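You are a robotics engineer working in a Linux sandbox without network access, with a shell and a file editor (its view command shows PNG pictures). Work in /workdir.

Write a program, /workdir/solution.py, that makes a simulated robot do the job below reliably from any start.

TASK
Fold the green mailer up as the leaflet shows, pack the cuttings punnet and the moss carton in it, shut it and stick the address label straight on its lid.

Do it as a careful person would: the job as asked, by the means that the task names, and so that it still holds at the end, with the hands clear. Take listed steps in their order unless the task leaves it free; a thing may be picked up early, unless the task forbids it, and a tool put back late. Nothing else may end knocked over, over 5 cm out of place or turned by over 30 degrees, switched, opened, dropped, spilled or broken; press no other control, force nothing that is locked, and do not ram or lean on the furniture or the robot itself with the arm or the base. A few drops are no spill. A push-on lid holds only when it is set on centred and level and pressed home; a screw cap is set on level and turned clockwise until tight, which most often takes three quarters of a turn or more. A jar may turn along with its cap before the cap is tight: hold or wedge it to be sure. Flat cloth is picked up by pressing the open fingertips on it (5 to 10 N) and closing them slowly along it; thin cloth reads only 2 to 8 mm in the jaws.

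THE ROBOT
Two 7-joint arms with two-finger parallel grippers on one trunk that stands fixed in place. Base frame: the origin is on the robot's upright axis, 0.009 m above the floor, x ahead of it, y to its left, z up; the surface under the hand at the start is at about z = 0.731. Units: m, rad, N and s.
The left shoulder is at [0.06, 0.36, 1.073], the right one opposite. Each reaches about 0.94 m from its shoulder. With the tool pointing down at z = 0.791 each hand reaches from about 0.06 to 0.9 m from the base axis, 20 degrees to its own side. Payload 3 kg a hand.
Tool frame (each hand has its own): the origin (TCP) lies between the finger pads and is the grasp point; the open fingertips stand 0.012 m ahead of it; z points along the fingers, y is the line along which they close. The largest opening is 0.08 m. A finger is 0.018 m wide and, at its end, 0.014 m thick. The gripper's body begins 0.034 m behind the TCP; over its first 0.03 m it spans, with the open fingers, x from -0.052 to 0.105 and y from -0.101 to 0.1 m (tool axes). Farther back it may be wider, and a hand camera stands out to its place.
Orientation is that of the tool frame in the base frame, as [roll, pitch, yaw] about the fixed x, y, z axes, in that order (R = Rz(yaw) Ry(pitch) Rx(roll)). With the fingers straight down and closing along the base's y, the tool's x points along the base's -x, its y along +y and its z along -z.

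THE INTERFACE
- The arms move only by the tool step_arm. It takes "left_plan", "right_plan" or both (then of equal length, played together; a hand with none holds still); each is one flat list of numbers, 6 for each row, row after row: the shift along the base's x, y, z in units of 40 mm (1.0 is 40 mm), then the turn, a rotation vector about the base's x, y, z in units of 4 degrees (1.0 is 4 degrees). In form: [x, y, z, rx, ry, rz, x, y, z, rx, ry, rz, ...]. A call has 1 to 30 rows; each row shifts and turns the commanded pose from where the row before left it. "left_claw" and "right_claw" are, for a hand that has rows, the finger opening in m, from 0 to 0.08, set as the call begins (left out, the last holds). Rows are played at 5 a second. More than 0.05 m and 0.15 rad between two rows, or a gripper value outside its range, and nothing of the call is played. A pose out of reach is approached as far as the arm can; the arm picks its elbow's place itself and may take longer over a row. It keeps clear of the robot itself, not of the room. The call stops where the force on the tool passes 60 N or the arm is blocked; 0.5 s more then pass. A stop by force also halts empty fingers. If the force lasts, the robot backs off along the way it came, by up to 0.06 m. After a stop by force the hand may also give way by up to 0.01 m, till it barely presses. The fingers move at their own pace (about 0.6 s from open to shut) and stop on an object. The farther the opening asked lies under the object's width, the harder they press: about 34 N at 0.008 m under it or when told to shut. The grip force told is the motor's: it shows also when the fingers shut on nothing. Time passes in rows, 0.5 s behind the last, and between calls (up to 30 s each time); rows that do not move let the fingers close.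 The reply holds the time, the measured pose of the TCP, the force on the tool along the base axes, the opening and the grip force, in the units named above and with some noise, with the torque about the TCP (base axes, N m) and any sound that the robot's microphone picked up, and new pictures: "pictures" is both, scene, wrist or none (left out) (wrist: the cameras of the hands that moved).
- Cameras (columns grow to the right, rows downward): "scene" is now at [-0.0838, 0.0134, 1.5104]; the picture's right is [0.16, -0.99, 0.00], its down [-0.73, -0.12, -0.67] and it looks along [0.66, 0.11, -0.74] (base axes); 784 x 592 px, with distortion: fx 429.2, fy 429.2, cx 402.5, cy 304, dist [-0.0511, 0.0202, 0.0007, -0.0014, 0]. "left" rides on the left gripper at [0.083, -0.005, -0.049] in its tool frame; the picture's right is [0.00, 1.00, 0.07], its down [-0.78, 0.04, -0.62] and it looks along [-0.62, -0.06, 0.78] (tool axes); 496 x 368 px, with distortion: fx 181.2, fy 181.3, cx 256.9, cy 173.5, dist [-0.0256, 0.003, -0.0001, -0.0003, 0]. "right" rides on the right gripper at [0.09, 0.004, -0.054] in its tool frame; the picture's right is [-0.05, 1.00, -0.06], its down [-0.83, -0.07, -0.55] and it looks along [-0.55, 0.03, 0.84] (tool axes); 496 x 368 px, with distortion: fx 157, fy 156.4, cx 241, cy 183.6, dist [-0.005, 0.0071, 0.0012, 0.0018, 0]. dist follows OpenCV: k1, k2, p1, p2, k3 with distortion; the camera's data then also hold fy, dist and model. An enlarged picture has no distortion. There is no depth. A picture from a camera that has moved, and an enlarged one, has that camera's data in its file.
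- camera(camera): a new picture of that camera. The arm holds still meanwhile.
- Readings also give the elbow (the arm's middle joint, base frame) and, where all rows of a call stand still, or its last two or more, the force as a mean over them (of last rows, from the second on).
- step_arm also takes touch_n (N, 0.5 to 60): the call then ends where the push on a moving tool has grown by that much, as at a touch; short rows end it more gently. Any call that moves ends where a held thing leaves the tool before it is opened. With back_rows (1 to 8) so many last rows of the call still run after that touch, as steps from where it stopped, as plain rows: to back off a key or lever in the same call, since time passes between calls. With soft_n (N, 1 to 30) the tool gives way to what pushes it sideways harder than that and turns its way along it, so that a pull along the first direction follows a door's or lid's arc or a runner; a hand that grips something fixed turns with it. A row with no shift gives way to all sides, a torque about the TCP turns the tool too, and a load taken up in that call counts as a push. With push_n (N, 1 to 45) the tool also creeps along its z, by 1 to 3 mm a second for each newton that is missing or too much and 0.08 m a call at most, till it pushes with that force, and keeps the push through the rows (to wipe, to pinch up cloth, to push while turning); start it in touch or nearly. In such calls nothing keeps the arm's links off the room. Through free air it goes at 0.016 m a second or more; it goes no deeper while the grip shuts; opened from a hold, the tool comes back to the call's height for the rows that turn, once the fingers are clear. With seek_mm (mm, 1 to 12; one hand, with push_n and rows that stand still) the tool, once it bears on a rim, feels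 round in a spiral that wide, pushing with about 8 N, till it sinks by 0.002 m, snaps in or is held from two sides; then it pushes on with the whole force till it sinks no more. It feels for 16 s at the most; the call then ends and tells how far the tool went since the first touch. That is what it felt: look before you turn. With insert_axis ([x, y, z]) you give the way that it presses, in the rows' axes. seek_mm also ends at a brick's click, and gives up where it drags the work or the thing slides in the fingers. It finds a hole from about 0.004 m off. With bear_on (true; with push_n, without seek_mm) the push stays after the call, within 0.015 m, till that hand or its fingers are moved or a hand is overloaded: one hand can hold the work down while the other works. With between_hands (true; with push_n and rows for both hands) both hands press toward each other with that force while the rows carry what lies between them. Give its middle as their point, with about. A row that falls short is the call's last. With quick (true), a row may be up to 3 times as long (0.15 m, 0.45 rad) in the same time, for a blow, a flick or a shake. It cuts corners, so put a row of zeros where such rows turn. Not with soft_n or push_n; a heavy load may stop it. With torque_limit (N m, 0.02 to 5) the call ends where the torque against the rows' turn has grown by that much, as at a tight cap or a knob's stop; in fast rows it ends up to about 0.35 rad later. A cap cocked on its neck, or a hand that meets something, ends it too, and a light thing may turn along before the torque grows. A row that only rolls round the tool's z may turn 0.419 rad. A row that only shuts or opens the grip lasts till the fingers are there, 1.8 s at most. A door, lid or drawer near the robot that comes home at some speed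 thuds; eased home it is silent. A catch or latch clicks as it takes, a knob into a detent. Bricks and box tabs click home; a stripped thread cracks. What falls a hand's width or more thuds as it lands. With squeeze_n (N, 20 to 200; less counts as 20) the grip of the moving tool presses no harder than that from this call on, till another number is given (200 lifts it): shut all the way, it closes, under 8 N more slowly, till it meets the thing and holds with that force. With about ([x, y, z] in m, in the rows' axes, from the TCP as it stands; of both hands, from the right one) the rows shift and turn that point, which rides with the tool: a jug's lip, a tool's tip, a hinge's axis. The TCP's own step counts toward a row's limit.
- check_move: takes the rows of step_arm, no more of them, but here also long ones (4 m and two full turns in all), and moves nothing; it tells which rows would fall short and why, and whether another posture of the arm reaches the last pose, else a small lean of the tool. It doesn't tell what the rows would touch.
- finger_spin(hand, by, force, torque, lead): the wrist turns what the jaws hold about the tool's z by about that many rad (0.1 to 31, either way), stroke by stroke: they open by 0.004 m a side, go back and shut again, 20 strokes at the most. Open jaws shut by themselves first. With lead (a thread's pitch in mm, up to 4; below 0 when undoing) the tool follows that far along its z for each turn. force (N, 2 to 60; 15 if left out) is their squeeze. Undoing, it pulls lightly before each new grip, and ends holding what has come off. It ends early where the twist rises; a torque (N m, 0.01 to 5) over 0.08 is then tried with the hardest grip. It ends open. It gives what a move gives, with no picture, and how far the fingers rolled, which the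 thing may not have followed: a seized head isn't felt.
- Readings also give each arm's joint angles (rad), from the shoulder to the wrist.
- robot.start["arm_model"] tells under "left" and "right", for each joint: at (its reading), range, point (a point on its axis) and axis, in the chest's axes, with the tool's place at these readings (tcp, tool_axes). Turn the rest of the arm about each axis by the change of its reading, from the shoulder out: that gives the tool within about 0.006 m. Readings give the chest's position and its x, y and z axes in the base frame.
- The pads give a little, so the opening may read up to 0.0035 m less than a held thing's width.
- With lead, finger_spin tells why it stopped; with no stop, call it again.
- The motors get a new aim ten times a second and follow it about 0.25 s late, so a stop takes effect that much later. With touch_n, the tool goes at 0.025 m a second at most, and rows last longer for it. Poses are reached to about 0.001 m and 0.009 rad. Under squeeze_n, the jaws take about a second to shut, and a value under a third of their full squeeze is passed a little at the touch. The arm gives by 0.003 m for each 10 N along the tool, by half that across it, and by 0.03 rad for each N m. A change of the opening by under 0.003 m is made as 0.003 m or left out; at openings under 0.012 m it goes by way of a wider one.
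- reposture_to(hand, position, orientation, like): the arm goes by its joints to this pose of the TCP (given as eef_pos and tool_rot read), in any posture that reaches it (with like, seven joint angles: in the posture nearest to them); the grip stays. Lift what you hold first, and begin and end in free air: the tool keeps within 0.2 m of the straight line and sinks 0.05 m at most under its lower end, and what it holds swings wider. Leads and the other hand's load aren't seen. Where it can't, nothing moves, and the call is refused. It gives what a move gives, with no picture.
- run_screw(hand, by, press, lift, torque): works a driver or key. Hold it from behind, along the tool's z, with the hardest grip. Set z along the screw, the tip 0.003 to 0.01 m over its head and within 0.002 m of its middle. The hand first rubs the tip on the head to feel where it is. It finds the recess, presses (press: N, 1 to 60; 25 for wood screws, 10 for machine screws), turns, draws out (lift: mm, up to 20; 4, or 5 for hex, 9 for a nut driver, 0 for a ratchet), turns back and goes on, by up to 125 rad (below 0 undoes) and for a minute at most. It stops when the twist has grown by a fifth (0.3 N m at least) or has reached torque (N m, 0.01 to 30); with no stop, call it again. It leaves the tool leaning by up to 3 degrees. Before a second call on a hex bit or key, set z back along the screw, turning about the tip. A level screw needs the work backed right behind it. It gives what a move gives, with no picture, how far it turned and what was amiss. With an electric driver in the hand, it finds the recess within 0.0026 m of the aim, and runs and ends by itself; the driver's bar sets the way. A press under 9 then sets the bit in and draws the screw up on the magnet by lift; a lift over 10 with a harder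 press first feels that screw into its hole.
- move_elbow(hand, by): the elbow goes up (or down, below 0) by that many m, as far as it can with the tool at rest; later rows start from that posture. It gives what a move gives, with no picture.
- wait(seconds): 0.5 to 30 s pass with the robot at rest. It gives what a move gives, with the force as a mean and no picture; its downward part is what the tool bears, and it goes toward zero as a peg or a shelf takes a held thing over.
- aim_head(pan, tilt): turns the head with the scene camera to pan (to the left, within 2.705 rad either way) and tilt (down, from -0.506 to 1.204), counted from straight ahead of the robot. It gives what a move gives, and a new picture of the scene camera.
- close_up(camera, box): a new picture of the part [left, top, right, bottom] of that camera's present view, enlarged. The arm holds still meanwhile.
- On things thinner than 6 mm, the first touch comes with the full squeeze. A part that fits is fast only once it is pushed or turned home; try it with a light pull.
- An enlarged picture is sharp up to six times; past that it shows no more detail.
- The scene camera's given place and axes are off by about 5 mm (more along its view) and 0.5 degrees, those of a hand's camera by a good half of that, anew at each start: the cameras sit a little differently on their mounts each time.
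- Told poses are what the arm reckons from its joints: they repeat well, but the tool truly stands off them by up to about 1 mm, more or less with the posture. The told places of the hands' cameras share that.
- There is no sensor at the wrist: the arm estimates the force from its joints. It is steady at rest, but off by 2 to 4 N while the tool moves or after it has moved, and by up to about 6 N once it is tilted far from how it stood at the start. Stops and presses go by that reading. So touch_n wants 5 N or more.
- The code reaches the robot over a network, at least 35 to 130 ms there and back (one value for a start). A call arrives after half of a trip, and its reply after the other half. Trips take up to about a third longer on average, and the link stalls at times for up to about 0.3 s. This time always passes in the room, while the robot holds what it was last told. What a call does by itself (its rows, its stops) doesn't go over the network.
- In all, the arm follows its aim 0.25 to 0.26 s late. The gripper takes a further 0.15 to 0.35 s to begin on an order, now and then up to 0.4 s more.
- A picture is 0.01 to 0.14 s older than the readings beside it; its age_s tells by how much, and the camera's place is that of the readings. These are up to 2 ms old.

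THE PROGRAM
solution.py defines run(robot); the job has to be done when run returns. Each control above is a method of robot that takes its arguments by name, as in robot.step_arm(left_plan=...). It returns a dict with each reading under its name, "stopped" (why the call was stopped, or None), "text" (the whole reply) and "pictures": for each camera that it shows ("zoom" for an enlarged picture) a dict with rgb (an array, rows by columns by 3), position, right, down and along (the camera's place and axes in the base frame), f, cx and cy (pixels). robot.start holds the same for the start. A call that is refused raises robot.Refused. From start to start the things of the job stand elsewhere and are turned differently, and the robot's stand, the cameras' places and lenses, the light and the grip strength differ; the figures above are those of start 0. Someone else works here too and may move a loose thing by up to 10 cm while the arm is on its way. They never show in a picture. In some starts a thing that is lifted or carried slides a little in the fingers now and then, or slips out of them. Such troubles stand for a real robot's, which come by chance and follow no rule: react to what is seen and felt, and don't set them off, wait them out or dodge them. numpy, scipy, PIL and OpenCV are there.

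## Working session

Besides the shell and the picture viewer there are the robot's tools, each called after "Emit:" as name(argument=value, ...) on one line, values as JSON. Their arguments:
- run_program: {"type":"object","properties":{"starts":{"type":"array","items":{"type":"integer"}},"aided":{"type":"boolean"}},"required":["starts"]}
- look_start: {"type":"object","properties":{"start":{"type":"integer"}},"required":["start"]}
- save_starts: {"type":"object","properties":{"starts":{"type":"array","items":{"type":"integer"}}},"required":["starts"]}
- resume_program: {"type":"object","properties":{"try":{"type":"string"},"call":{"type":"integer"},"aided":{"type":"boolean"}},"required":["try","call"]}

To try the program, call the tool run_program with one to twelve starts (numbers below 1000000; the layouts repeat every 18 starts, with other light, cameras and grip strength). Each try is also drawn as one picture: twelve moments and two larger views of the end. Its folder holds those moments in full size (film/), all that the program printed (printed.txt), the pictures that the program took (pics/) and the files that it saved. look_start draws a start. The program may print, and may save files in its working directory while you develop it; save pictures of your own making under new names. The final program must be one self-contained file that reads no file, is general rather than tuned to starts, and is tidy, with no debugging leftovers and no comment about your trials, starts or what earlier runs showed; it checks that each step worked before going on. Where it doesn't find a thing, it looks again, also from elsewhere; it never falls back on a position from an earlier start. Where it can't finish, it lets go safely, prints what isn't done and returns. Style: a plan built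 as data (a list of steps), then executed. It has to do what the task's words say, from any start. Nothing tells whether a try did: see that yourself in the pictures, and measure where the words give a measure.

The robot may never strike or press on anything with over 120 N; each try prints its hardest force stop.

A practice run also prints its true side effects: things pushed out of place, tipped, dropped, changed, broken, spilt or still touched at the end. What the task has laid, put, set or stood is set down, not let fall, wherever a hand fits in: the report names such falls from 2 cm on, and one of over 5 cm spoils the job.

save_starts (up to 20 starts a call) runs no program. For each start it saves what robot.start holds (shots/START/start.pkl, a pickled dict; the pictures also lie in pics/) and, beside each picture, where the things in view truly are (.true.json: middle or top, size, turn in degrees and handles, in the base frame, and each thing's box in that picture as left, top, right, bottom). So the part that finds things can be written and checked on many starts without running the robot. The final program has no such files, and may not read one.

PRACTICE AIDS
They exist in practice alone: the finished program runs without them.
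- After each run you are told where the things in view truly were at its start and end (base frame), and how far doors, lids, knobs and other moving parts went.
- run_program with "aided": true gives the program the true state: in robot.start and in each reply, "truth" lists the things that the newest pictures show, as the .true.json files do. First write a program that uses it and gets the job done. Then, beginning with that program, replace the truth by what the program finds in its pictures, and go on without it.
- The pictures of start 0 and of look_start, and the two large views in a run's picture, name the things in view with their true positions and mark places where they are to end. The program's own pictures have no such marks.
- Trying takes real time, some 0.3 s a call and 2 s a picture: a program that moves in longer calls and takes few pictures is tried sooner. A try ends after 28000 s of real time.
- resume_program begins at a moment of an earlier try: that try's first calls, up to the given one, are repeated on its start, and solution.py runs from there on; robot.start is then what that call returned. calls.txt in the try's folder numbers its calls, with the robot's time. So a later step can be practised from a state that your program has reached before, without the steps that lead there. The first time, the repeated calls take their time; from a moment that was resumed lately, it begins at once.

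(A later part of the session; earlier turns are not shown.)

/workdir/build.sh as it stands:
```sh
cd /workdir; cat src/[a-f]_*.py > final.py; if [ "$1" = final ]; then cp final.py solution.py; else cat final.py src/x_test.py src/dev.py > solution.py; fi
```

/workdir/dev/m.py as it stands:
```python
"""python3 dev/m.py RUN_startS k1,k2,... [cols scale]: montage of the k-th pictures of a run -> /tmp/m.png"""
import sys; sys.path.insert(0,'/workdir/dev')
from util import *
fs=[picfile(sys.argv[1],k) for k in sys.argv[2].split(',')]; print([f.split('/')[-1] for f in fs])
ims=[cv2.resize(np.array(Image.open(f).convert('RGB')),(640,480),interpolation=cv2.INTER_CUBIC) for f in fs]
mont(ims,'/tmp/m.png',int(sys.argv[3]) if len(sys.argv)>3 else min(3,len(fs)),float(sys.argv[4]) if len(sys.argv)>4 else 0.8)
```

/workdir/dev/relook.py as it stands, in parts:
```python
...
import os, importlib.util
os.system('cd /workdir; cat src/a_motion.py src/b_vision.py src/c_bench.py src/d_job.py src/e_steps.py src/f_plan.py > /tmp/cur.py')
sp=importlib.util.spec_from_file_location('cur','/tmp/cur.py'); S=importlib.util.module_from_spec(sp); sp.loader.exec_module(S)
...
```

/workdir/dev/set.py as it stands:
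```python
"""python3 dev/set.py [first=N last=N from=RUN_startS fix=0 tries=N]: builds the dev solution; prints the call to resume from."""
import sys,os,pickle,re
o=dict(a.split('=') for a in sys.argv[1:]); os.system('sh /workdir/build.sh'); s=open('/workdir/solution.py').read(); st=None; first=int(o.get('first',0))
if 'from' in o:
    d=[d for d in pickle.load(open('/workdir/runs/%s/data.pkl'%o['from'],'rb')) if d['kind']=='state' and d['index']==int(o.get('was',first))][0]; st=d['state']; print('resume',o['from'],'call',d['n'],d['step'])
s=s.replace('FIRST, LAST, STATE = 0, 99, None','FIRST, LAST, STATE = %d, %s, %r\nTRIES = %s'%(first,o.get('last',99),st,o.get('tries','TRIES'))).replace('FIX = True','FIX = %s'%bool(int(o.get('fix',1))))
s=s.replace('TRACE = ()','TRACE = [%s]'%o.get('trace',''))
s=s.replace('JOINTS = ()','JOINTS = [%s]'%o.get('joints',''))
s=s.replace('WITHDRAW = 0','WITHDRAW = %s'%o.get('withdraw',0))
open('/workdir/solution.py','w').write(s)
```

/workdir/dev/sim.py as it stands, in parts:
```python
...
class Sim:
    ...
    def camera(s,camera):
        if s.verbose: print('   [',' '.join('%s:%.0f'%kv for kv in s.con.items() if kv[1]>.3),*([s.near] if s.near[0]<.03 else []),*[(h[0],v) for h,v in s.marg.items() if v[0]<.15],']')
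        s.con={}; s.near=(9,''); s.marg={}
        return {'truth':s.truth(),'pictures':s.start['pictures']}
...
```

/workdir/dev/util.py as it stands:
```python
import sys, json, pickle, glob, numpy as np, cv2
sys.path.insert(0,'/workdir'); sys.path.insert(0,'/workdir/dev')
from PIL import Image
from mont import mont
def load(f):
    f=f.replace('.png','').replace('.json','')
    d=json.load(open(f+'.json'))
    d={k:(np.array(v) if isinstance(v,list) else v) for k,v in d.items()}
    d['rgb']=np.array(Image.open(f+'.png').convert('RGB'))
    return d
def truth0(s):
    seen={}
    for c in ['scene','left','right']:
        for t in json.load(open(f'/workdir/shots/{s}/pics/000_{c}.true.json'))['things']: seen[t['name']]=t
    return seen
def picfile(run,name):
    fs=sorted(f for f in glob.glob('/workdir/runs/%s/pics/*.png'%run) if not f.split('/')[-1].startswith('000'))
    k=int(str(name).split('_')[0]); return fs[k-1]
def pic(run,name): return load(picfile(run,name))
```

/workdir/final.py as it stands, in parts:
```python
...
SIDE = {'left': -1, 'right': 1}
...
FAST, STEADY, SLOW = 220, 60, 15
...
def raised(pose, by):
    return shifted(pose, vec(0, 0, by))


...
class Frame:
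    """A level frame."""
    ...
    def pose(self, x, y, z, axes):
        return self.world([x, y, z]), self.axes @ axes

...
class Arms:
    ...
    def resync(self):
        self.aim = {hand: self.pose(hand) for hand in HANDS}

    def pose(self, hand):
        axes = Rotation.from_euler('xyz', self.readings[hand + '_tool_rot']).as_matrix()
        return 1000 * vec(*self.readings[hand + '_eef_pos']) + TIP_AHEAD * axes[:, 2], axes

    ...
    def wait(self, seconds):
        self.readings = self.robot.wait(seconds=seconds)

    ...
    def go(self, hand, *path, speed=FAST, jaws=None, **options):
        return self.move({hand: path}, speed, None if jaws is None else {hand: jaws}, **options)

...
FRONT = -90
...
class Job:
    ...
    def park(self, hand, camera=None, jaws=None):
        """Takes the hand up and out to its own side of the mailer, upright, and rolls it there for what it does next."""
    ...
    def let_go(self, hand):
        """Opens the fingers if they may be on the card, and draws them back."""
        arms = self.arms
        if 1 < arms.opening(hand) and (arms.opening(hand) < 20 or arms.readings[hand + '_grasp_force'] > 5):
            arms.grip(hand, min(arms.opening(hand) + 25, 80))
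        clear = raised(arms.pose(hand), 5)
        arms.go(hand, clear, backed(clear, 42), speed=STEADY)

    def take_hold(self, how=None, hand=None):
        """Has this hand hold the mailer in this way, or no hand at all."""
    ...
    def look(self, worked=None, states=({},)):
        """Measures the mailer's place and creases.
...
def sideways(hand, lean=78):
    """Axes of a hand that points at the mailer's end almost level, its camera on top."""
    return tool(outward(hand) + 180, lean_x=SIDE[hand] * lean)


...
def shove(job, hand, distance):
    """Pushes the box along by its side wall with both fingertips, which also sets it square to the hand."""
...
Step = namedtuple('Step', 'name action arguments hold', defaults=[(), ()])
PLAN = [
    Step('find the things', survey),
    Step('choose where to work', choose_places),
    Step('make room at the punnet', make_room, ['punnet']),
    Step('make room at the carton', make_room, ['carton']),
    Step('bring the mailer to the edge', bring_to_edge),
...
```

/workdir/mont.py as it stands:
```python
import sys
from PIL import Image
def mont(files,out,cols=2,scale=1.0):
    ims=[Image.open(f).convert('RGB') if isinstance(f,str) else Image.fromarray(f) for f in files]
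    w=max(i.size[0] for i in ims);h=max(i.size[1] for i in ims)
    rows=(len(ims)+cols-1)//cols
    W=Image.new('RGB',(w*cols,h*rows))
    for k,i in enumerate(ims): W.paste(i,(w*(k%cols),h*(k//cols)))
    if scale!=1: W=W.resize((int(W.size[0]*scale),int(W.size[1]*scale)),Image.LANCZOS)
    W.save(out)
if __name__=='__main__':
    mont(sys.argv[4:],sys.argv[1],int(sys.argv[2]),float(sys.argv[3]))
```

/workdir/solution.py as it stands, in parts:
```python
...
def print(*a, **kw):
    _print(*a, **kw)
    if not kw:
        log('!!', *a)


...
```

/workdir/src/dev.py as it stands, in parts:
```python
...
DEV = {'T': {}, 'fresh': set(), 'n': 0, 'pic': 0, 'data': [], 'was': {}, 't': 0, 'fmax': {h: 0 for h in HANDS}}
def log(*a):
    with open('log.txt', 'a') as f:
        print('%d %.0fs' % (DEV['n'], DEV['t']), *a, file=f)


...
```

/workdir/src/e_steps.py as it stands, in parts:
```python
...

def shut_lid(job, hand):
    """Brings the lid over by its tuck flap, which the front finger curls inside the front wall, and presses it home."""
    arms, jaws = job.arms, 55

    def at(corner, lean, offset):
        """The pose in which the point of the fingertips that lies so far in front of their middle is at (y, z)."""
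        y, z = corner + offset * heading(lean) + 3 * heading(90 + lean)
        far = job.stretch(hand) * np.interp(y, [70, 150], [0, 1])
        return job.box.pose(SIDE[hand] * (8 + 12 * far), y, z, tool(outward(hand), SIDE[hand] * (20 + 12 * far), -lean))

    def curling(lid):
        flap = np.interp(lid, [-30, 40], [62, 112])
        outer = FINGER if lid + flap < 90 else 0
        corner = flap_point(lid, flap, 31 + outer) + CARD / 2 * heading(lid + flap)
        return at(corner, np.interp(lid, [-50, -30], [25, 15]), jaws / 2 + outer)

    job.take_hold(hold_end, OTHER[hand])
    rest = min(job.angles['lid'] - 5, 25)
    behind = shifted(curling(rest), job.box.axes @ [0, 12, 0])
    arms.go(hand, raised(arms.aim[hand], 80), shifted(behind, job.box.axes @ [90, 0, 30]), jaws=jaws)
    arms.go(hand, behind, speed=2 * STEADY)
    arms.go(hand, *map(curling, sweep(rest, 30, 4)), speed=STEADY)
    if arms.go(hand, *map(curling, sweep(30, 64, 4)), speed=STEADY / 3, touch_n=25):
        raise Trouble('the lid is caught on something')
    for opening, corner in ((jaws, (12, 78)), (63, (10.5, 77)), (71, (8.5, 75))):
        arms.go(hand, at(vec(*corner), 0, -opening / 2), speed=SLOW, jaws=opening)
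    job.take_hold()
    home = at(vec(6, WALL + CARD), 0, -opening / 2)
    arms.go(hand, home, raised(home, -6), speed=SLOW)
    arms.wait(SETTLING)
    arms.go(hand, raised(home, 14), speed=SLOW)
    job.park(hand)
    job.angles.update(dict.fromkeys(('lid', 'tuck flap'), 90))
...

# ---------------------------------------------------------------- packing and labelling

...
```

Emit:
resume_program(try="062_start142", call=462, aided=true)

```text
start 142: the program ran to its end; ended at 868 s after 88 calls; force stops 0; side effects: none; picture: runs/063_start142/film.png
truly, at the start (base frame, m): green mailer middle [0.567, 0.185, 0.741], turned -114.0 degrees; cuttings punnet middle [0.538, -0.174, 0.75], turned 27.0 degrees; green mailer inside top [0.571, 0.183, 0.742], turned -114.0 degrees; moss carton middle [0.483, -0.404, 0.748], turned -122.0 degrees; address label middle [0.566, -0.281, 0.815], turned -89.0 degrees; label feeder middle [0.611, -0.28, 0.777], turned -89.0 degrees; green mailer front wall middle [0.492, 0.219, 0.741], turned to 0.0 degrees (shut 90.0, open 0.0); green mailer right front ear middle [0.449, 0.12, 0.741], turned to -0.0 degrees (shut 90.0, open 0.0); green mailer left front ear middle [0.537, 0.316, 0.741], turned to -0.0 degrees (shut 90.0, open 0.0); green mailer right outer wall middle [0.518, 0.075, 0.741], turned to -0.0 degrees (shut 90.0, open 0.0); mailer leaflet middle [0.776, -0.332, 0.881], turned -94.0 degrees; green mailer right wall top middle [0.503, 0.044, 0.741], turned to -0.0 degrees (shut 90.0, open 0.0); green mailer left outer wall middle [0.617, 0.294, 0.741], turned to -0.0 degrees (shut 90.0, open 0.0); green mailer back wall middle [0.643, 0.15, 0.741], turned to -0.0 degrees (shut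 90.0, open 0.0); green mailer right back ear middle [0.597, 0.053, 0.741], turned to 0.0 degrees (shut 90.0, open 0.0); green mailer right inner wall middle [0.489, 0.013, 0.741], turned to -0.0 degrees (shut 90.0, open 0.0)
truly, at the end (base frame, m): address label middle [0.566, -0.281, 0.815], turned -89.0 degrees; corner post middle [0.608, -0.566, 0.808], turned -59.0 degrees; corner post middle [0.628, -0.598, 0.808], turned -59.0 degrees; clear pane middle [0.479, -0.644, 0.796], turned -97.0 degrees; clear pane middle [0.438, -0.638, 0.796], turned -97.0 degrees; clear pane middle [0.516, -0.648, 0.796], turned -97.0 degrees; green mailer left wall top middle [0.518, 0.22, 0.804], turned to 94.8 degrees (shut 90.0, open 0.0); clear pane middle [0.553, -0.653, 0.796], turned -97.0 degrees; corner post middle [0.647, -0.629, 0.808], turned -59.0 degrees; label feeder middle [0.611, -0.28, 0.777], turned -89.0 degrees; mailer leaflet middle [0.776, -0.332, 0.881], turned -94.0 degrees; green mailer left outer wall middle [0.518, 0.223, 0.773], turned to 89.6 degrees (shut 90.0, open 0.0); green mailer left lid wing middle [0.519, 0.209, 0.779], turned to 96.1 degrees (shut 90.0, open 0.0); green mailer left inner wall middle [0.517, 0.216, 0.773], turned to 84.5 degrees (shut 90.0, open 0.0); corner post middle [0.666, -0.661, 0.808], turned -59.0 degrees; pane holder middle [0.496, -0.646, 0.752], turned -97.0 degrees
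truly, parts that move: green mailer front wall turns from 90 (shut) to 0 (open) degrees: 0 at the start, 0 to 142.4 on the way, 89.2 at the end; green mailer right front ear turns from 90 (shut) to 0 (open) degrees: -0 at the start, -12.3 to 154.6 on the way, 89.4 at the end; green mailer left front ear turns from 90 (shut) to 0 (open) degrees: -0 at the start, -12.3 to 155.5 on the way, 89.4 at the end; green mailer right outer wall turns from 90 (shut) to 0 (open) degrees: -0 at the start, -2 to 90.5 on the way, 89.6 at the end; green mailer right wall top turns from 90 (shut) to 0 (open) degrees: -0 at the start, -0.4 to 92.7 on the way, 91.2 at the end; green mailer left outer wall turns from 90 (shut) to 0 (open) degrees: -0 at the start, -2 to 90.4 on the way, 89.6 at the end; green mailer back wall turns from 90 (shut) to 0 (open) degrees: -0 at the start, -0 to 146.6 on the way, 91.2 at the end; green mailer right back ear turns from 90 (shut) to 0 (open) degrees: 0 at the start, -24.2 to 153.5 on the way, 89.4 at the end
The mailer is folded, packed, shut and labelled.
```

```bash
cd /workdir && cat runs/063_start142/log.txt | cut -c1-200; ls runs/063_start142/
```

```text
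1 795s STEP 23 shut the lid | before: 0 0
4 797s p1 l -123,-7,86 g55 F1,2,-3 o2,0,0 box=1,-2,1,0,0 fw=89 bw=89 l=-53 lfe=89 lbe=89 low=90 lwt=95 liw=84 llw=96 rwt=91 rlw=98
7 798s p3 r 251,2,149 g76 F1,0,0 o1,2,-3
10 799s p5 r 251,2,149 g76 F1,0,0 o1,2,-3
13 803s p7 l -252,-7,150 g55 F1,1,-2 o1,0,1 rfe=89 rbe=89 row=90 riw=88
16 805s p9 l -252,0,150 g55 F2,-1,-2 o1,0,0
19 805s   look 011 0.80 d=-0.6,-1.0,0.4 tf=68? 
22 810s p14 l -115,-8,59 g55 F2,1,-1 o1,0,0 box=-1,-1,1,0,0 P=-4,2,13,179,0 C=-2,3,34,0,0
25 812s p16 l -94,-8,59 g55 F-2,1,-2 o1,0,0 P=-6,1,13,179,0 C=-4,3,34,0,0 L=413,49,75,1,0
28 813s p18 l -99,-8,81 g55 F1,2,-3 o1,0,0
31 814s p20 l -85,-8,80 g55 F-1,3,-2 o1,0,0
34 816s p22 l -84,-6,74 g55 F3,2,18 o1,1,0
37 819s p24 r 101,179,213 g55 F0,0,-1 o2,3,17
40 821s p26 r 10,179,183 g55 F2,0,-1 o3,3,18
43 826s p28 r 9,6,140 g55 F3,-2,4 o3,2,18 box=-3,-1,1,0,0 l=28 tf=108
46 831s p30 r 9,-14,87 g56 F3,-2,3 o3,2,18 l=62 tf=116
49 832s p32 r 9,-14,86 g56 F3,-4,11 o3,2,17 l=66 tf=108
52 834s p34 r 9,-18,81 g63 F2,0,6 o3,2,18 l=73 tf=102
55 836s p36 r 10,-23,79 g71 F1,3,4 o3,2,18
58 838s p38 l -126,-7,86 g55 F1,3,-3 o2,1,5 box=-3,-3,1,-1,0 C=-4,1,33,-1,0
61 840s p40 r 9,-27,67 g71 F3,-2,9 o1,3,-3 P=-6,-1,13,178,0 l=92 tf=88
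64 850s p42 r 9,-27,67 g71 F3,0,8 o1,3,-4
67 853s p44 r 9,-29,82 g71 F1,-1,1 o1,3,-3
70 855s p46 r 250,-29,149 g71 F0,0,1 o1,2,-3
73 856s p48 r 251,1,150 g71 F0,-2,2 o1,2,-3
76 856s   look 050 0.85 d=0.3,-0.7,0.1 rlw=102? 
79 860s p53 l -123,-4,260 g55 F1,1,-2 o3,0,2 L=415,57,75,2,0
82 863s p55 l -306,-22,369 g80 F3,0,-1 o1,0,2
85 865s p57 r 254,7,260 g71 F2,1,1 o3,1,-1
88 868s p59 r 577,-5,371 g80 F1,0,1 o3,1,-1
88 868s !! The mailer is folded, packed, shut and labelled.
88 868s END
calls.txt
data.pkl
film
film.png
log.txt
pics
printed.txt
solution.py
```

```bash
cd /workdir && python3 dev/m.py 062_start142 128,129,130,131,132,133 3 0.8
```

```text
['503_scene.png', '504_left.png', '505_right.png', '525_scene.png', '526_left.png', '527_right.png']
```

View /tmp/m.png

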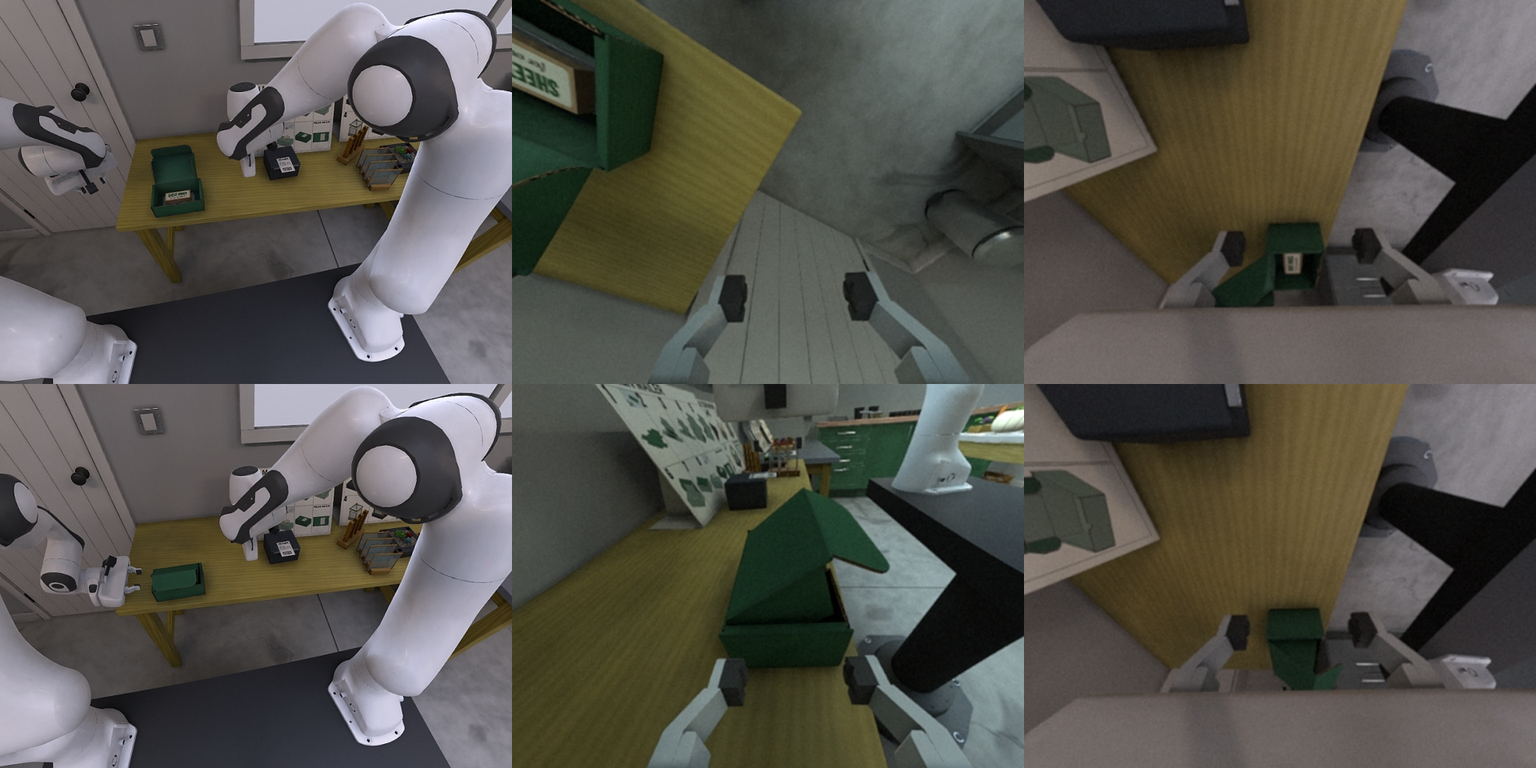

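```bash
cd /workdir && cat > dev/peek.py <<'EOF'
import numpy as np
def run(robot):
    T = {}
    for c in ('scene', 'left', 'right'):
        r = robot.camera(camera=c)
        for t in r['truth']:
            T[t['name'].replace('green mailer ', '')] = t
    print({k: v['now'] for k, v in T.items() if 'now' in v and any(w in k for w in ('lid', 'flap', 'front wall', 'back wall'))})
    print({k: (v['centre'], v['yaw'], v.get('tilt')) for k, v in T.items() if k in ('green mailer', 'moss carton', 'cuttings punnet')})
    print({k: r[k] for k in r if k.endswith(('eef_pos', 'force', 'opening'))})
EOF
cp dev/peek.py solution.py
```

```text
(no output)
```

Emit:
resume_program(try="062_start142", call=479, aided=true)

```text
start 142: the program ran to its end; ended at 827 s after 3 calls; force stops 0; side effects: pk box lid is still touched; pk box flap is still touched; pk box left dust is still touched; pk box left roll is still touched; picture: runs/064_start142/film.png
truly, at the start (base frame, m): green mailer middle [0.567, 0.185, 0.741], turned -114.0 degrees; cuttings punnet middle [0.538, -0.174, 0.75], turned 27.0 degrees; green mailer inside top [0.571, 0.183, 0.742], turned -114.0 degrees; moss carton middle [0.483, -0.404, 0.748], turned -122.0 degrees; address label middle [0.566, -0.281, 0.815], turned -89.0 degrees; label feeder middle [0.611, -0.28, 0.777], turned -89.0 degrees; green mailer front wall middle [0.492, 0.219, 0.741], turned to 0.0 degrees (shut 90.0, open 0.0); green mailer right front ear middle [0.449, 0.12, 0.741], turned to -0.0 degrees (shut 90.0, open 0.0); green mailer left front ear middle [0.537, 0.316, 0.741], turned to -0.0 degrees (shut 90.0, open 0.0); green mailer right outer wall middle [0.518, 0.075, 0.741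], turned to -0.0 degrees (shut 90.0, open 0.0); mailer leaflet middle [0.776, -0.332, 0.881], turned -94.0 degrees; green mailer right wall top middle [0.503, 0.044, 0.741], turned to -0.0 degrees (shut 90.0, open 0.0); green mailer left outer wall middle [0.617, 0.294, 0.741], turned to -0.0 degrees (shut 90.0, open 0.0); green mailer back wall middle [0.643, 0.15, 0.741], turned to -0.0 degrees (shut 90.0, open 0.0); green mailer right back ear middle [0.597, 0.053, 0.741], turned to 0.0 degrees (shut 90.0, open 0.0); green mailer right inner wall middle [0.489, 0.013, 0.741], turned to -0.0 degrees (shut 90.0, open 0.0)
truly, at the end (base frame, m): green mailer middle [0.52, 0.135, 0.741], turned -90.0 degrees; cuttings punnet middle [0.523, 0.139, 0.753], turned 89.0 degrees; address label middle [0.566, -0.281, 0.815], turned -89.0 degrees; green mailer left wall top middle [0.52, 0.221, 0.804], turned to 95.2 degrees (shut 90.0, open 0.0); green mailer left lid wing middle [0.52, 0.208, 0.817], turned to 100.4 degrees (shut 90.0, open 0.0); green mailer tuck flap middle [0.486, 0.135, 0.839], turned to 110.6 degrees (shut 90.0, open 0.0); green mailer lid middle [0.534, 0.135, 0.835], turned to 52.9 degrees (shut 90.0, open 0.0); green mailer left outer wall middle [0.52, 0.224, 0.773], turned to 89.5 degrees (shut 90.0, open 0.0); green mailer left inner wall middle [0.52, 0.217, 0.773], turned to 84.1 degrees (shut 90.0, open 0.0); green mailer right lid wing middle [0.52, 0.061, 0.817], turned to 97.6 degrees (shut 90.0, open 0.0); green mailer front wall middle [0.468, 0.135, 0.772], turned to 89.4 degrees (shut 90.0, open 0.0); green mailer right wall top middle [0.52, 0.05, 0.804], turned to 91.3 degrees (shut 90.0, open 0.0); green mailer right inner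 wall middle [0.52, 0.054, 0.773], turned to 88.0 degrees (shut 90.0, open 0.0); green mailer back wall middle [0.572, 0.135, 0.773], turned to 88.9 degrees (shut 90.0, open 0.0); green mailer right front ear middle [0.491, 0.05, 0.771], turned to 89.4 degrees (shut 90.0, open 0.0); green mailer right outer wall middle [0.52, 0.047, 0.773], turned to 89.6 degrees (shut 90.0, open 0.0)
truly, parts that move: green mailer front wall turns from 90 (shut) to 0 (open) degrees: 0 at the start, 0 to 89.4 on the way, 89.4 at the end; green mailer right front ear turns from 90 (shut) to 0 (open) degrees: -0 at the start, -0 to 89.4 on the way, 89.4 at the end; green mailer left front ear turns from 90 (shut) to 0 (open) degrees: -0 at the start, -0 to 89.5 on the way, 89.4 at the end; green mailer right outer wall turns from 90 (shut) to 0 (open) degrees: -0 at the start, -0 to 89.6 on the way, 89.6 at the end; green mailer right wall top turns from 90 (shut) to 0 (open) degrees: -0 at the start, -0 to 91.3 on the way, 91.3 at the end; green mailer left outer wall turns from 90 (shut) to 0 (open) degrees: -0 at the start, -0 to 89.6 on the way, 89.5 at the end; green mailer back wall turns from 90 (shut) to 0 (open) degrees: -0 at the start, -0 to 89.2 on the way, 88.9 at the end; green mailer right back ear turns from 90 (shut) to 0 (open) degrees: 0 at the start, 0 to 89.4 on the way, 89.4 at the end
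{'left lid wing': 100.4, 'tuck flap': 110.7, 'lid': 52.8, 'right lid wing': 97.6, 'front wall': 89.4, 'back wall': 88.9}
{'green mailer': ([0.52, 0.135, 0.741], -90.0, 0), 'cuttings punnet': ([0.523, 0.139, 0.753], 89.0, 0), 'moss carton': ([0.524, 0.136, 0.773], -90.0, 0)}
{}
```

```bash
cd /workdir && python3 - <<'EOF'
import pickle
D=pickle.load(open('runs/062_start142/data.pkl','rb'))
b=[d for d in D if d['kind']=='look' and d['n']==491][0]['box']
print(b)
src=open('src/e_steps.py').read()
f=src[src.index('def shut_lid'):src.index('# ---------------------------------------------------------------- packing')]
a=f.index("    job.take_hold(hold_end"); z=f.index("    for opening, corner in")
f=f[:a]+"    job.box = Frame(*%r); arms.resync(); arms.aim[hand] = curling(64); arms.wait(0.5)\n"%(b,)+f[z:]
open('src/x_test.py','w').write('\n\n'+f+"PLAN[23] = Step('shut the lid', shut_lid, ['right'], (hold_end, 'left'))\n")
EOF
python3 dev/set.py first=23 last=23 from=062_start142 fix=0 tries=1 trace=23
```

```text
([520.12, 132.45, 739.71], -90.35)
resume 062_start142 call 462 shut the lid
```

Emit:
resume_program(try="062_start142", call=479, aided=true)

```text
start 142: the program ran to its end; ended at 905 s after 48 calls; force stops 0; side effects: none; picture: runs/065_start142/film.png
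truly, at the start (base frame, m): green mailer middle [0.567, 0.185, 0.741], turned -114.0 degrees; cuttings punnet middle [0.538, -0.174, 0.75], turned 27.0 degrees; green mailer inside top [0.571, 0.183, 0.742], turned -114.0 degrees; moss carton middle [0.483, -0.404, 0.748], turned -122.0 degrees; address label middle [0.566, -0.281, 0.815], turned -89.0 degrees; label feeder middle [0.611, -0.28, 0.777], turned -89.0 degrees; green mailer front wall middle [0.492, 0.219, 0.741], turned to 0.0 degrees (shut 90.0, open 0.0); green mailer right front ear middle [0.449, 0.12, 0.741], turned to -0.0 degrees (shut 90.0, open 0.0); green mailer left front ear middle [0.537, 0.316, 0.741], turned to -0.0 degrees (shut 90.0, open 0.0); green mailer right outer wall middle [0.518, 0.075, 0.741], turned to -0.0 degrees (shut 90.0, open 0.0); mailer leaflet middle [0.776, -0.332, 0.881], turned -94.0 degrees; green mailer right wall top middle [0.503, 0.044, 0.741], turned to -0.0 degrees (shut 90.0, open 0.0); green mailer left outer wall middle [0.617, 0.294, 0.741], turned to -0.0 degrees (shut 90.0, open 0.0); green mailer back wall middle [0.643, 0.15, 0.741], turned to -0.0 degrees (shut 90.0, open 0.0); green mailer right back ear middle [0.597, 0.053, 0.741], turned to 0.0 degrees (shut 90.0, open 0.0); green mailer right inner wall middle [0.489, 0.013, 0.741], turned to -0.0 degrees (shut 90.0, open 0.0)
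truly, at the end (base frame, m): green mailer middle [0.519, 0.135, 0.741], turned -90.0 degrees; address label middle [0.566, -0.281, 0.815], turned -89.0 degrees; corner post middle [0.608, -0.566, 0.808], turned -59.0 degrees; corner post middle [0.628, -0.598, 0.808], turned -59.0 degrees; green mailer left lid wing middle [0.515, 0.209, 0.815], turned to 96.3 degrees (shut 90.0, open 0.0); green mailer left wall top middle [0.519, 0.22, 0.804], turned to 94.9 degrees (shut 90.0, open 0.0); clear pane middle [0.479, -0.644, 0.796], turned -97.0 degrees; clear pane middle [0.438, -0.638, 0.796], turned -97.0 degrees; clear pane middle [0.516, -0.648, 0.796], turned -97.0 degrees; clear pane middle [0.553, -0.653, 0.796], turned -97.0 degrees; label feeder middle [0.611, -0.28, 0.777], turned -89.0 degrees; corner post middle [0.647, -0.629, 0.808], turned -59.0 degrees; mailer leaflet middle [0.776, -0.332, 0.881], turned -94.0 degrees; green mailer tuck flap middle [0.463, 0.135, 0.852], turned to 59.8 degrees (shut 90.0, open 0.0); green mailer left outer wall middle [0.519, 0.223, 0.773], turned to 89.6 degrees (shut 90.0, open 0.0); green mailer left inner wall middle [0.519, 0.216, 0.773], turned to 84.5 degrees (shut 90.0, open 0.0)
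truly, parts that move: green mailer front wall turns from 90 (shut) to 0 (open) degrees: 0 at the start, 0 to 91.2 on the way, 91 at the end; green mailer right front ear turns from 90 (shut) to 0 (open) degrees: -0 at the start, -0 to 89.4 on the way, 89.4 at the end; green mailer left front ear turns from 90 (shut) to 0 (open) degrees: -0 at the start, -0 to -0 on the way, -0 at the end; green mailer right outer wall turns from 90 (shut) to 0 (open) degrees: -0 at the start, -0 to 89.6 on the way, 89.6 at the end; green mailer right wall top turns from 90 (shut) to 0 (open) degrees: -0 at the start, -0 to 91.3 on the way, 91.3 at the end; green mailer left outer wall turns from 90 (shut) to 0 (open) degrees: -0 at the start, -0 to 89.6 on the way, 89.6 at the end; green mailer back wall turns from 90 (shut) to 0 (open) degrees: -0 at the start, -0 to 91.2 on the way, 91.2 at the end; green mailer right back ear turns from 90 (shut) to 0 (open) degrees: 0 at the start, 0 to 0 on the way, 0 at the end
Could not shut the lid: the lid stands at 39 degrees
Not done: shut the lid, set the box clear, stick the label on, press the label down.
```

```bash
cd /workdir; cat runs/065_start142/log.txt | cut -c1-200
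```

```text
1 828s STEP 23 shut the lid | before: 0 0
4 829s p1 r 8,-15,92 g56 F1,-4,13 o3,1,15 box=-3,0,1,0,0 fw=89 l=54 tf=110 low=90 lwt=95 liw=84 llw=100 rfe=89 rwt=91 riw=88 rlw=98
7 830s p3 r 8,-15,94 g54 F5,-8,27 o3,1,14 bw=88 l=60 tf=100 lbe=89 llw=107
10 832s p5 r 9,-21,80 g64 F2,-2,4 o3,0,16 l=77 tf=70 llw=97
13 834s p7 r 9,-25,79 g71 F-1,3,5 o3,0,16 tf=67 row=90
16 836s p9 l -126,-8,80 g55 F1,3,-2 o0,0,4
19 838s p11 r 8,-28,70 g70 F4,-3,18 o1,3,-2 l=85 tf=53
22 848s p13 r 8,-28,70 g70 F3,-3,17 o1,3,-2
25 851s p15 r 9,-29,82 g71 F1,-1,2 o1,3,-3 P=-7,1,13,179,0 l=72 tf=59
28 853s p17 r 251,-29,149 g71 F1,-1,2 o0,3,-2 bw=91 l=52
31 854s p19 r 251,1,149 g71 F0,-1,0 o0,2,-3
34 854s   look 021 0.68 d=0.3,-0.2,0.0 l=52(39) tf=60(86) lfe=92? rbe=89? 
34 854s !! Could not shut the lid: the lid stands at 39 degrees
48 905s !! Not done: shut the lid, set the box clear, stick the label on, press the label down.
48 905s END
```

```bash
cd /workdir && : > src/x_test.py; for f in $(grep -l "l -9[0-9],-[0-9]*,59" runs/*/log.txt); do echo $f; grep -B1 -A6 "l -9[0-9],-[0-9]*,59" $f | head -8 | cut -c1-110; done 2>/dev/null | head -90
```

```text
runs/044_start1/log.txt
19 710s p13 l -114,-11,59 g55 F0,-4,0 o-1,1,0 box=1,0,0,0,0 P=6,1,13,179,0 C=1,5,32,179,0 L=413,84,74,18,0
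22 712s p15 l -93,-12,59 g55 F-4,-3,1 o-1,1,0 P=4,1,13,179,0 C=-1,4,32,179,0 L=408,84,74,18,0 riw=90
25 714s p17 l -98,-12,81 g55 F-2,-2,2 o0,1,0
28 715s p19 l -84,-12,81 g55 F-2,-3,0 o0,1,0
31 717s p21 l -83,-10,73 g55 F0,-4,19 o0,1,0
34 720s p23 r 10,191,234 g55 F-2,3,0 o0,-3,18
37 721s p25 r 9,191,184 g55 F-2,2,1 o0,-3,19
40 728s p27 r 10,-10,104 g55 F-2,1,3 o0,-3,19 l=39 tf=115
runs/050_start14/log.txt
29 783s p12 l -112,-8,59 g54 F-2,-3,3 o-1,-1,1
32 785s p14 l -90,-8,59 g54 F-3,-3,5 o-1,-1,2 C=181,-9,8,-174,0 L=194,97,75,-5,0
35 786s p16 l -97,-8,81 g54 F-1,-4,2 o-3,0,1
38 787s p18 l -82,-8,80 g54 F-2,-4,3 o-3,0,1
41 789s p20 l -81,-7,74 g54 F0,-4,29 o-2,0,1
44 791s p22 r 245,-1,150 g76 F-2,-1,2 o0,-4,29
47 793s p24 r 194,-31,101 g76 F-1,-1,1 o0,-4,29
48 793s   find carton 026_right True [-0.  0.] 0
runs/063_start142/log.txt
22 810s p14 l -115,-8,59 g55 F2,1,-1 o1,0,0 box=-1,-1,1,0,0 P=-4,2,13,179,0 C=-2,3,34,0,0
25 812s p16 l -94,-8,59 g55 F-2,1,-2 o1,0,0 P=-6,1,13,179,0 C=-4,3,34,0,0 L=413,49,75,1,0
28 813s p18 l -99,-8,81 g55 F1,2,-3 o1,0,0
31 814s p20 l -85,-8,80 g55 F-1,3,-2 o1,0,0
34 816s p22 l -84,-6,74 g55 F3,2,18 o1,1,0
37 819s p24 r 101,179,213 g55 F0,0,-1 o2,3,17
40 821s p26 r 10,179,183 g55 F2,0,-1 o3,3,18
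43 826s p28 r 9,6,140 g55 F3,-2,4 o3,2,18 box=-3,-1,1,0,0 l=28 tf=108
```

```bash
cd /workdir && python3 dev/m.py 065_start142 2,4,6 3 0.8; python3 - <<'EOF'
import sys; sys.path.insert(0,'/workdir/dev')
from util import *
ims=[]
for run,k in (('063_start142',16),('063_start142',22),('065_start142',2),('065_start142',4)):
    f=picfile(run,str(k)); print(f)
    im=np.array(Image.open(f).convert('RGB'))[170:368,130:394]
    ims.append(cv2.resize(np.clip(im*1.8,0,255).astype(np.uint8),(792,594),interpolation=cv2.INTER_CUBIC))
mont(ims,'/tmp/m.png',2,0.8)
EOF
```

```text
['537_left.png', '540_left.png', '543_left.png']
/workdir/runs/063_start142/pics/535_right.png
/workdir/runs/063_start142/pics/544_right.png
/workdir/runs/065_start142/pics/537_left.png
/workdir/runs/065_start142/pics/540_left.png
```

View /tmp/m.png

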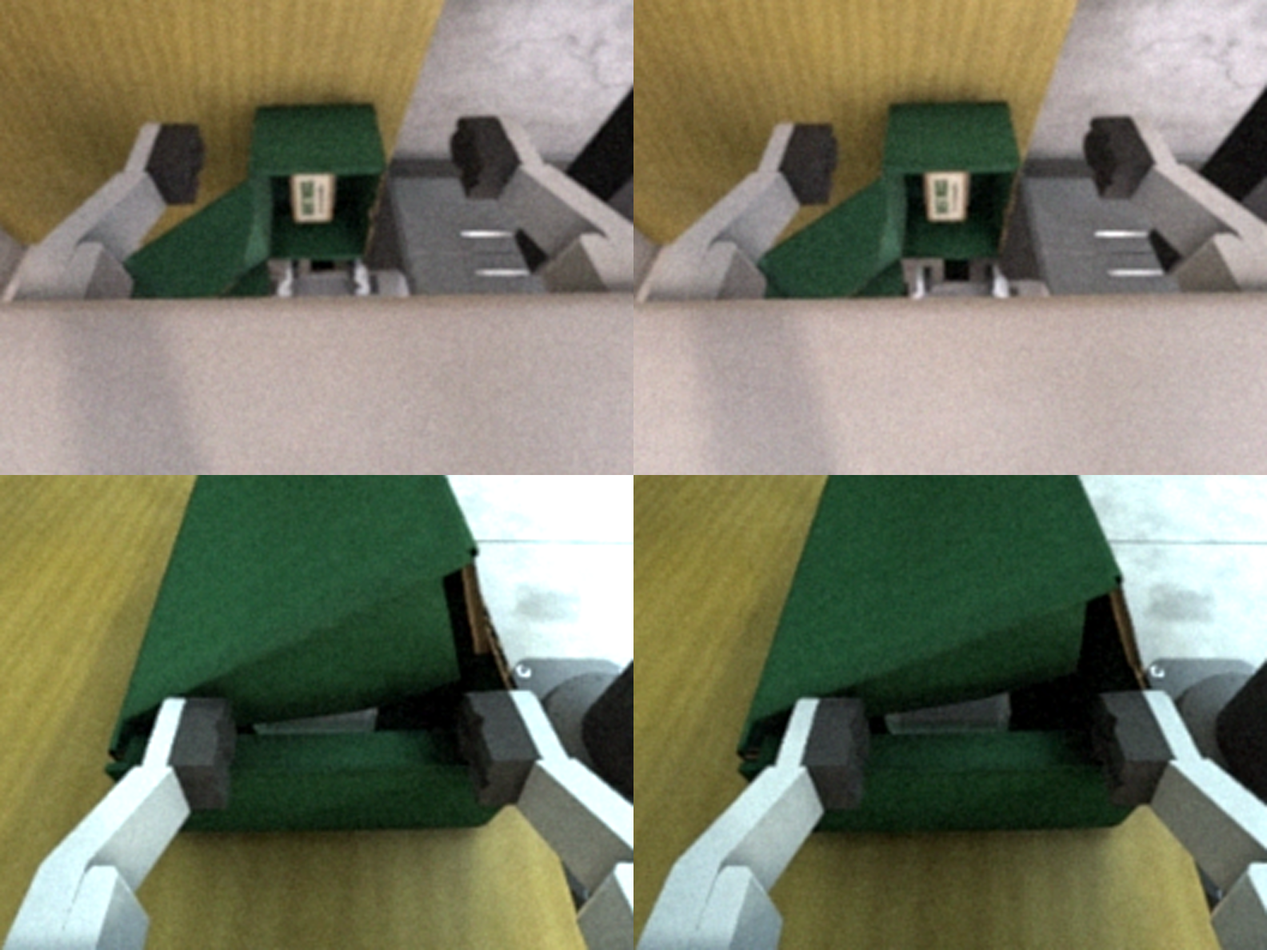

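```bash
cd /workdir && cat > src/x_test.py <<'EOF'


def sweep_hold(job, hand):
    for x in (85, 86.5, 88, 89.5):
        job.park(hand, FRONT - SIDE[hand] * 30)
        job.look({'lid': (-70, 90)})
        shove(job, hand, 5)
        touching = job.box.pose(SIDE[hand] * x, -8, 75, sideways(hand))
        job.arms.go(hand, raised(touching, 6), speed=STEADY)
        DEV['was'].pop('green mailer', None)
        job.arms.go(hand, raised(touching, -8), speed=SLOW)
        DEV['was'].pop('green mailer', None)
        job.arms.wait(10)
        log('X', x, DEV['T']['green mailer']['centre'], job.arms.pose(hand)[0].round(1))
        job.let_go(hand)


PLAN[23] = Step('shut the lid', sweep_hold, ['left'])
EOF
python3 dev/set.py first=23 last=23 from=062_start142 fix=0 tries=1 trace=23
```

```text
resume 062_start142 call 462 shut the lid
```

Emit:
resume_program(try="062_start142", call=462, aided=true)

```text
start 142: the program ran to its end; ended at 926 s after 136 calls; force stops 0; side effects: none; picture: runs/066_start142/film.png
truly, at the start (base frame, m): green mailer middle [0.567, 0.185, 0.741], turned -114.0 degrees; cuttings punnet middle [0.538, -0.174, 0.75], turned 27.0 degrees; green mailer inside top [0.571, 0.183, 0.742], turned -114.0 degrees; moss carton middle [0.483, -0.404, 0.748], turned -122.0 degrees; address label middle [0.566, -0.281, 0.815], turned -89.0 degrees; label feeder middle [0.611, -0.28, 0.777], turned -89.0 degrees; green mailer front wall middle [0.492, 0.219, 0.741], turned to 0.0 degrees (shut 90.0, open 0.0); green mailer right front ear middle [0.449, 0.12, 0.741], turned to -0.0 degrees (shut 90.0, open 0.0); green mailer left front ear middle [0.537, 0.316, 0.741], turned to -0.0 degrees (shut 90.0, open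 0.0); green mailer right outer wall middle [0.518, 0.075, 0.741], turned to -0.0 degrees (shut 90.0, open 0.0); mailer leaflet middle [0.776, -0.332, 0.881], turned -94.0 degrees; green mailer right wall top middle [0.503, 0.044, 0.741], turned to -0.0 degrees (shut 90.0, open 0.0); green mailer left outer wall middle [0.617, 0.294, 0.741], turned to -0.0 degrees (shut 90.0, open 0.0); green mailer back wall middle [0.643, 0.15, 0.741], turned to -0.0 degrees (shut 90.0, open 0.0); green mailer right back ear middle [0.597, 0.053, 0.741], turned to 0.0 degrees (shut 90.0, open 0.0); green mailer right inner wall middle [0.489, 0.013, 0.741], turned to -0.0 degrees (shut 90.0, open 0.0)
truly, at the end (base frame, m): green mailer middle [0.52, 0.123, 0.741], turned -90.0 degrees; cuttings punnet middle [0.522, 0.127, 0.753], turned 89.0 degrees; green mailer inside top [0.524, 0.123, 0.742], turned -90.0 degrees; moss carton middle [0.524, 0.126, 0.773], turned -90.0 degrees; address label middle [0.566, -0.281, 0.815], turned -89.0 degrees; corner post middle [0.608, -0.566, 0.808], turned -59.0 degrees; corner post middle [0.628, -0.598, 0.808], turned -59.0 degrees; green mailer left lid wing middle [0.598, 0.198, 0.852], turned to 96.1 degrees (shut 90.0, open 0.0); clear pane middle [0.479, -0.644, 0.796], turned -97.0 degrees; clear pane middle [0.438, -0.638, 0.796], turned -97.0 degrees; clear pane middle [0.516, -0.648, 0.796], turned -97.0 degrees; clear pane middle [0.553, -0.653, 0.796], turned -97.0 degrees; green mailer left wall top middle [0.52, 0.208, 0.804], turned to 94.0 degrees (shut 90.0, open 0.0); corner post middle [0.647, -0.629, 0.808], turned -59.0 degrees; label feeder middle [0.611, -0.28, 0.777], turned -89.0 degrees; mailer leaflet middle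 [0.776, -0.332, 0.881], turned -94.0 degrees
truly, parts that move: green mailer front wall turns from 90 (shut) to 0 (open) degrees: 0 at the start, 0 to 89.5 on the way, 89.5 at the end; green mailer right front ear turns from 90 (shut) to 0 (open) degrees: -0 at the start, -0 to 89.4 on the way, 89.4 at the end; green mailer left front ear turns from 90 (shut) to 0 (open) degrees: -0 at the start, -0 to 89.5 on the way, 89.4 at the end; green mailer right outer wall turns from 90 (shut) to 0 (open) degrees: -0 at the start, -0 to 89.6 on the way, 89.6 at the end; green mailer right wall top turns from 90 (shut) to 0 (open) degrees: -0 at the start, -0 to 91.3 on the way, 91.3 at the end; green mailer left outer wall turns from 90 (shut) to 0 (open) degrees: -0 at the start, -0 to 89.6 on the way, 89.6 at the end; green mailer back wall turns from 90 (shut) to 0 (open) degrees: -0 at the start, -0 to 89.3 on the way, 89.3 at the end; green mailer right back ear turns from 90 (shut) to 0 (open) degrees: 0 at the start, 0 to 89.4 on the way, 89.4 at the end
The mailer is folded, packed, shut and labelled.
```

```bash
cd /workdir; grep -v ",150 \|,149 " runs/066_start142/log.txt | cut -c1-130
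```

```text
1 795s STEP 23 shut the lid | before: 0 0
4 797s p1 l -122,-7,86 g55 F1,2,-3 o1,0,0 box=1,-2,1,0,0 fw=89 bw=89 l=-53 lfe=89 lbe=89 low=90 lwt=95 liw=84 llw=96 rwt=91 rlw=98
13 802s   look 007 0.79 d=-0.7,-1.5,0.4 tf=68? rfe=92? rbe=89? riw=90? 
16 807s p10 l -115,-8,59 g55 F-1,3,-3 o2,1,2 box=-1,-1,1,0,0 P=-4,2,13,179,0 C=-2,3,34,0,0
19 809s p12 l -93,-8,59 g55 F-2,1,-3 o1,1,1 P=-6,2,13,179,0 C=-4,4,33,0,0 L=413,49,75,1,0
22 810s p14 l -98,-8,81 g55 F-1,1,-2 o1,1,1
25 812s p16 l -86,-9,81 g55 F-1,2,-3 o1,1,1
28 814s p18 l -85,-7,74 g55 F3,2,17 o1,1,1 box=-2,0,1,0,0
31 825s p20 l -85,-7,74 g55 F3,2,18 o1,1,1 box=-3,0,1,0,0
31 825s X 85 [0.52, 0.135, 0.741] [514.3 217.2 813.4]
34 826s p22 l -127,-7,87 g55 F1,3,-3 o1,1,1
43 832s   look 028 0.80 d=-0.5,-1.0,0.2 
46 837s p31 l -115,-9,59 g55 F-1,2,-2 o0,0,1 box=-1,-1,1,0,0 P=-4,1,13,179,0 C=-2,3,34,0,0 L=415,46,75,1,0
49 839s p33 l -93,-8,59 g55 F-2,3,-2 o0,1,1 P=-6,1,13,179,0 C=-4,3,33,0,0 L=410,46,75,1,0
52 840s p35 l -99,-8,81 g55 F0,3,-2 o0,0,1
55 841s p37 l -88,-9,81 g55 F-3,2,-1 o0,0,1
58 843s p39 l -88,-7,73 g55 F-2,1,13 o0,0,1 box=-2,-1,1,0,0
61 854s p41 l -88,-7,73 g55 F-2,1,13 o0,0,1 box=-2,-1,1,0,0
61 854s X 86.5 [0.52, 0.131, 0.741] [514.4 217.5 812.2]
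64 856s p43 l -131,-7,86 g55 F2,1,-3 o-1,1,1
73 861s   look 049 0.79 d=-0.7,-0.9,0.0 
76 866s p52 l -114,-8,59 g55 F0,3,-2 o0,1,1 P=-4,1,13,179,0 C=-2,3,33,0,0
79 868s p54 l -93,-8,59 g55 F-1,4,-3 o0,1,1 P=-6,1,13,179,0 C=-4,3,33,0,0 L=406,45,75,1,0
82 870s p56 l -99,-9,81 g55 F0,2,-4 o0,1,1
85 871s p58 l -90,-9,81 g55 F0,3,-3 o0,1,1
88 872s p60 l -89,-8,72 g55 F0,2,13 o-1,1,1 box=-2,-1,1,0,0
91 883s p62 l -89,-8,72 g55 F1,2,14 o-1,1,1 box=-2,-1,1,0,0
91 883s X 88 [0.52, 0.127, 0.741] [513.4 213.9 812.1]
94 885s p64 l -131,-9,86 g55 F1,3,-2 o-1,1,1
97 889s p66 l -252,-8,151 g55 F2,1,-1 o0,0,1
103 890s   look 070 0.78 d=-0.1,-1.5,0.1 
106 896s p73 l -115,-9,59 g55 F1,2,-2 o1,0,1 box=0,-1,1,0,0 P=-4,0,13,179,0 C=-2,2,33,0,0 L=408,45,75,1,0
109 897s p75 l -93,-9,60 g55 F-1,3,-3 o1,0,1 box=-2,-1,1,0,0 P=-6,0,13,179,0 C=-4,3,33,0,0 L=403,45,75,1,0
112 899s p77 l -99,-9,81 g55 F1,2,-3 o1,0,1
115 900s p79 l -92,-9,81 g55 F-1,2,-3 o1,0,1
118 902s p81 l -91,-8,67 g55 F-1,2,-1 o1,0,2
121 913s p83 l -91,-8,67 g55 F-1,2,-1 o1,0,2
121 913s X 89.5 [0.52, 0.123, 0.741] [513.1 213.  806.6]
124 915s p85 l -134,-9,80 g55 F0,3,-3 o1,0,2
127 918s p87 l -134,-9,260 g55 F0,1,-3 o2,1,2
130 921s p89 l -320,-22,370 g80 F2,2,-3 o1,1,2
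133 922s p91 r 234,-1,259 g76 F0,0,0 o2,1,-4
136 925s p93 r 563,-20,370 g80 F1,0,1 o1,1,-3
136 925s !! The mailer is folded, packed, shut and labelled.
136 925s END
```

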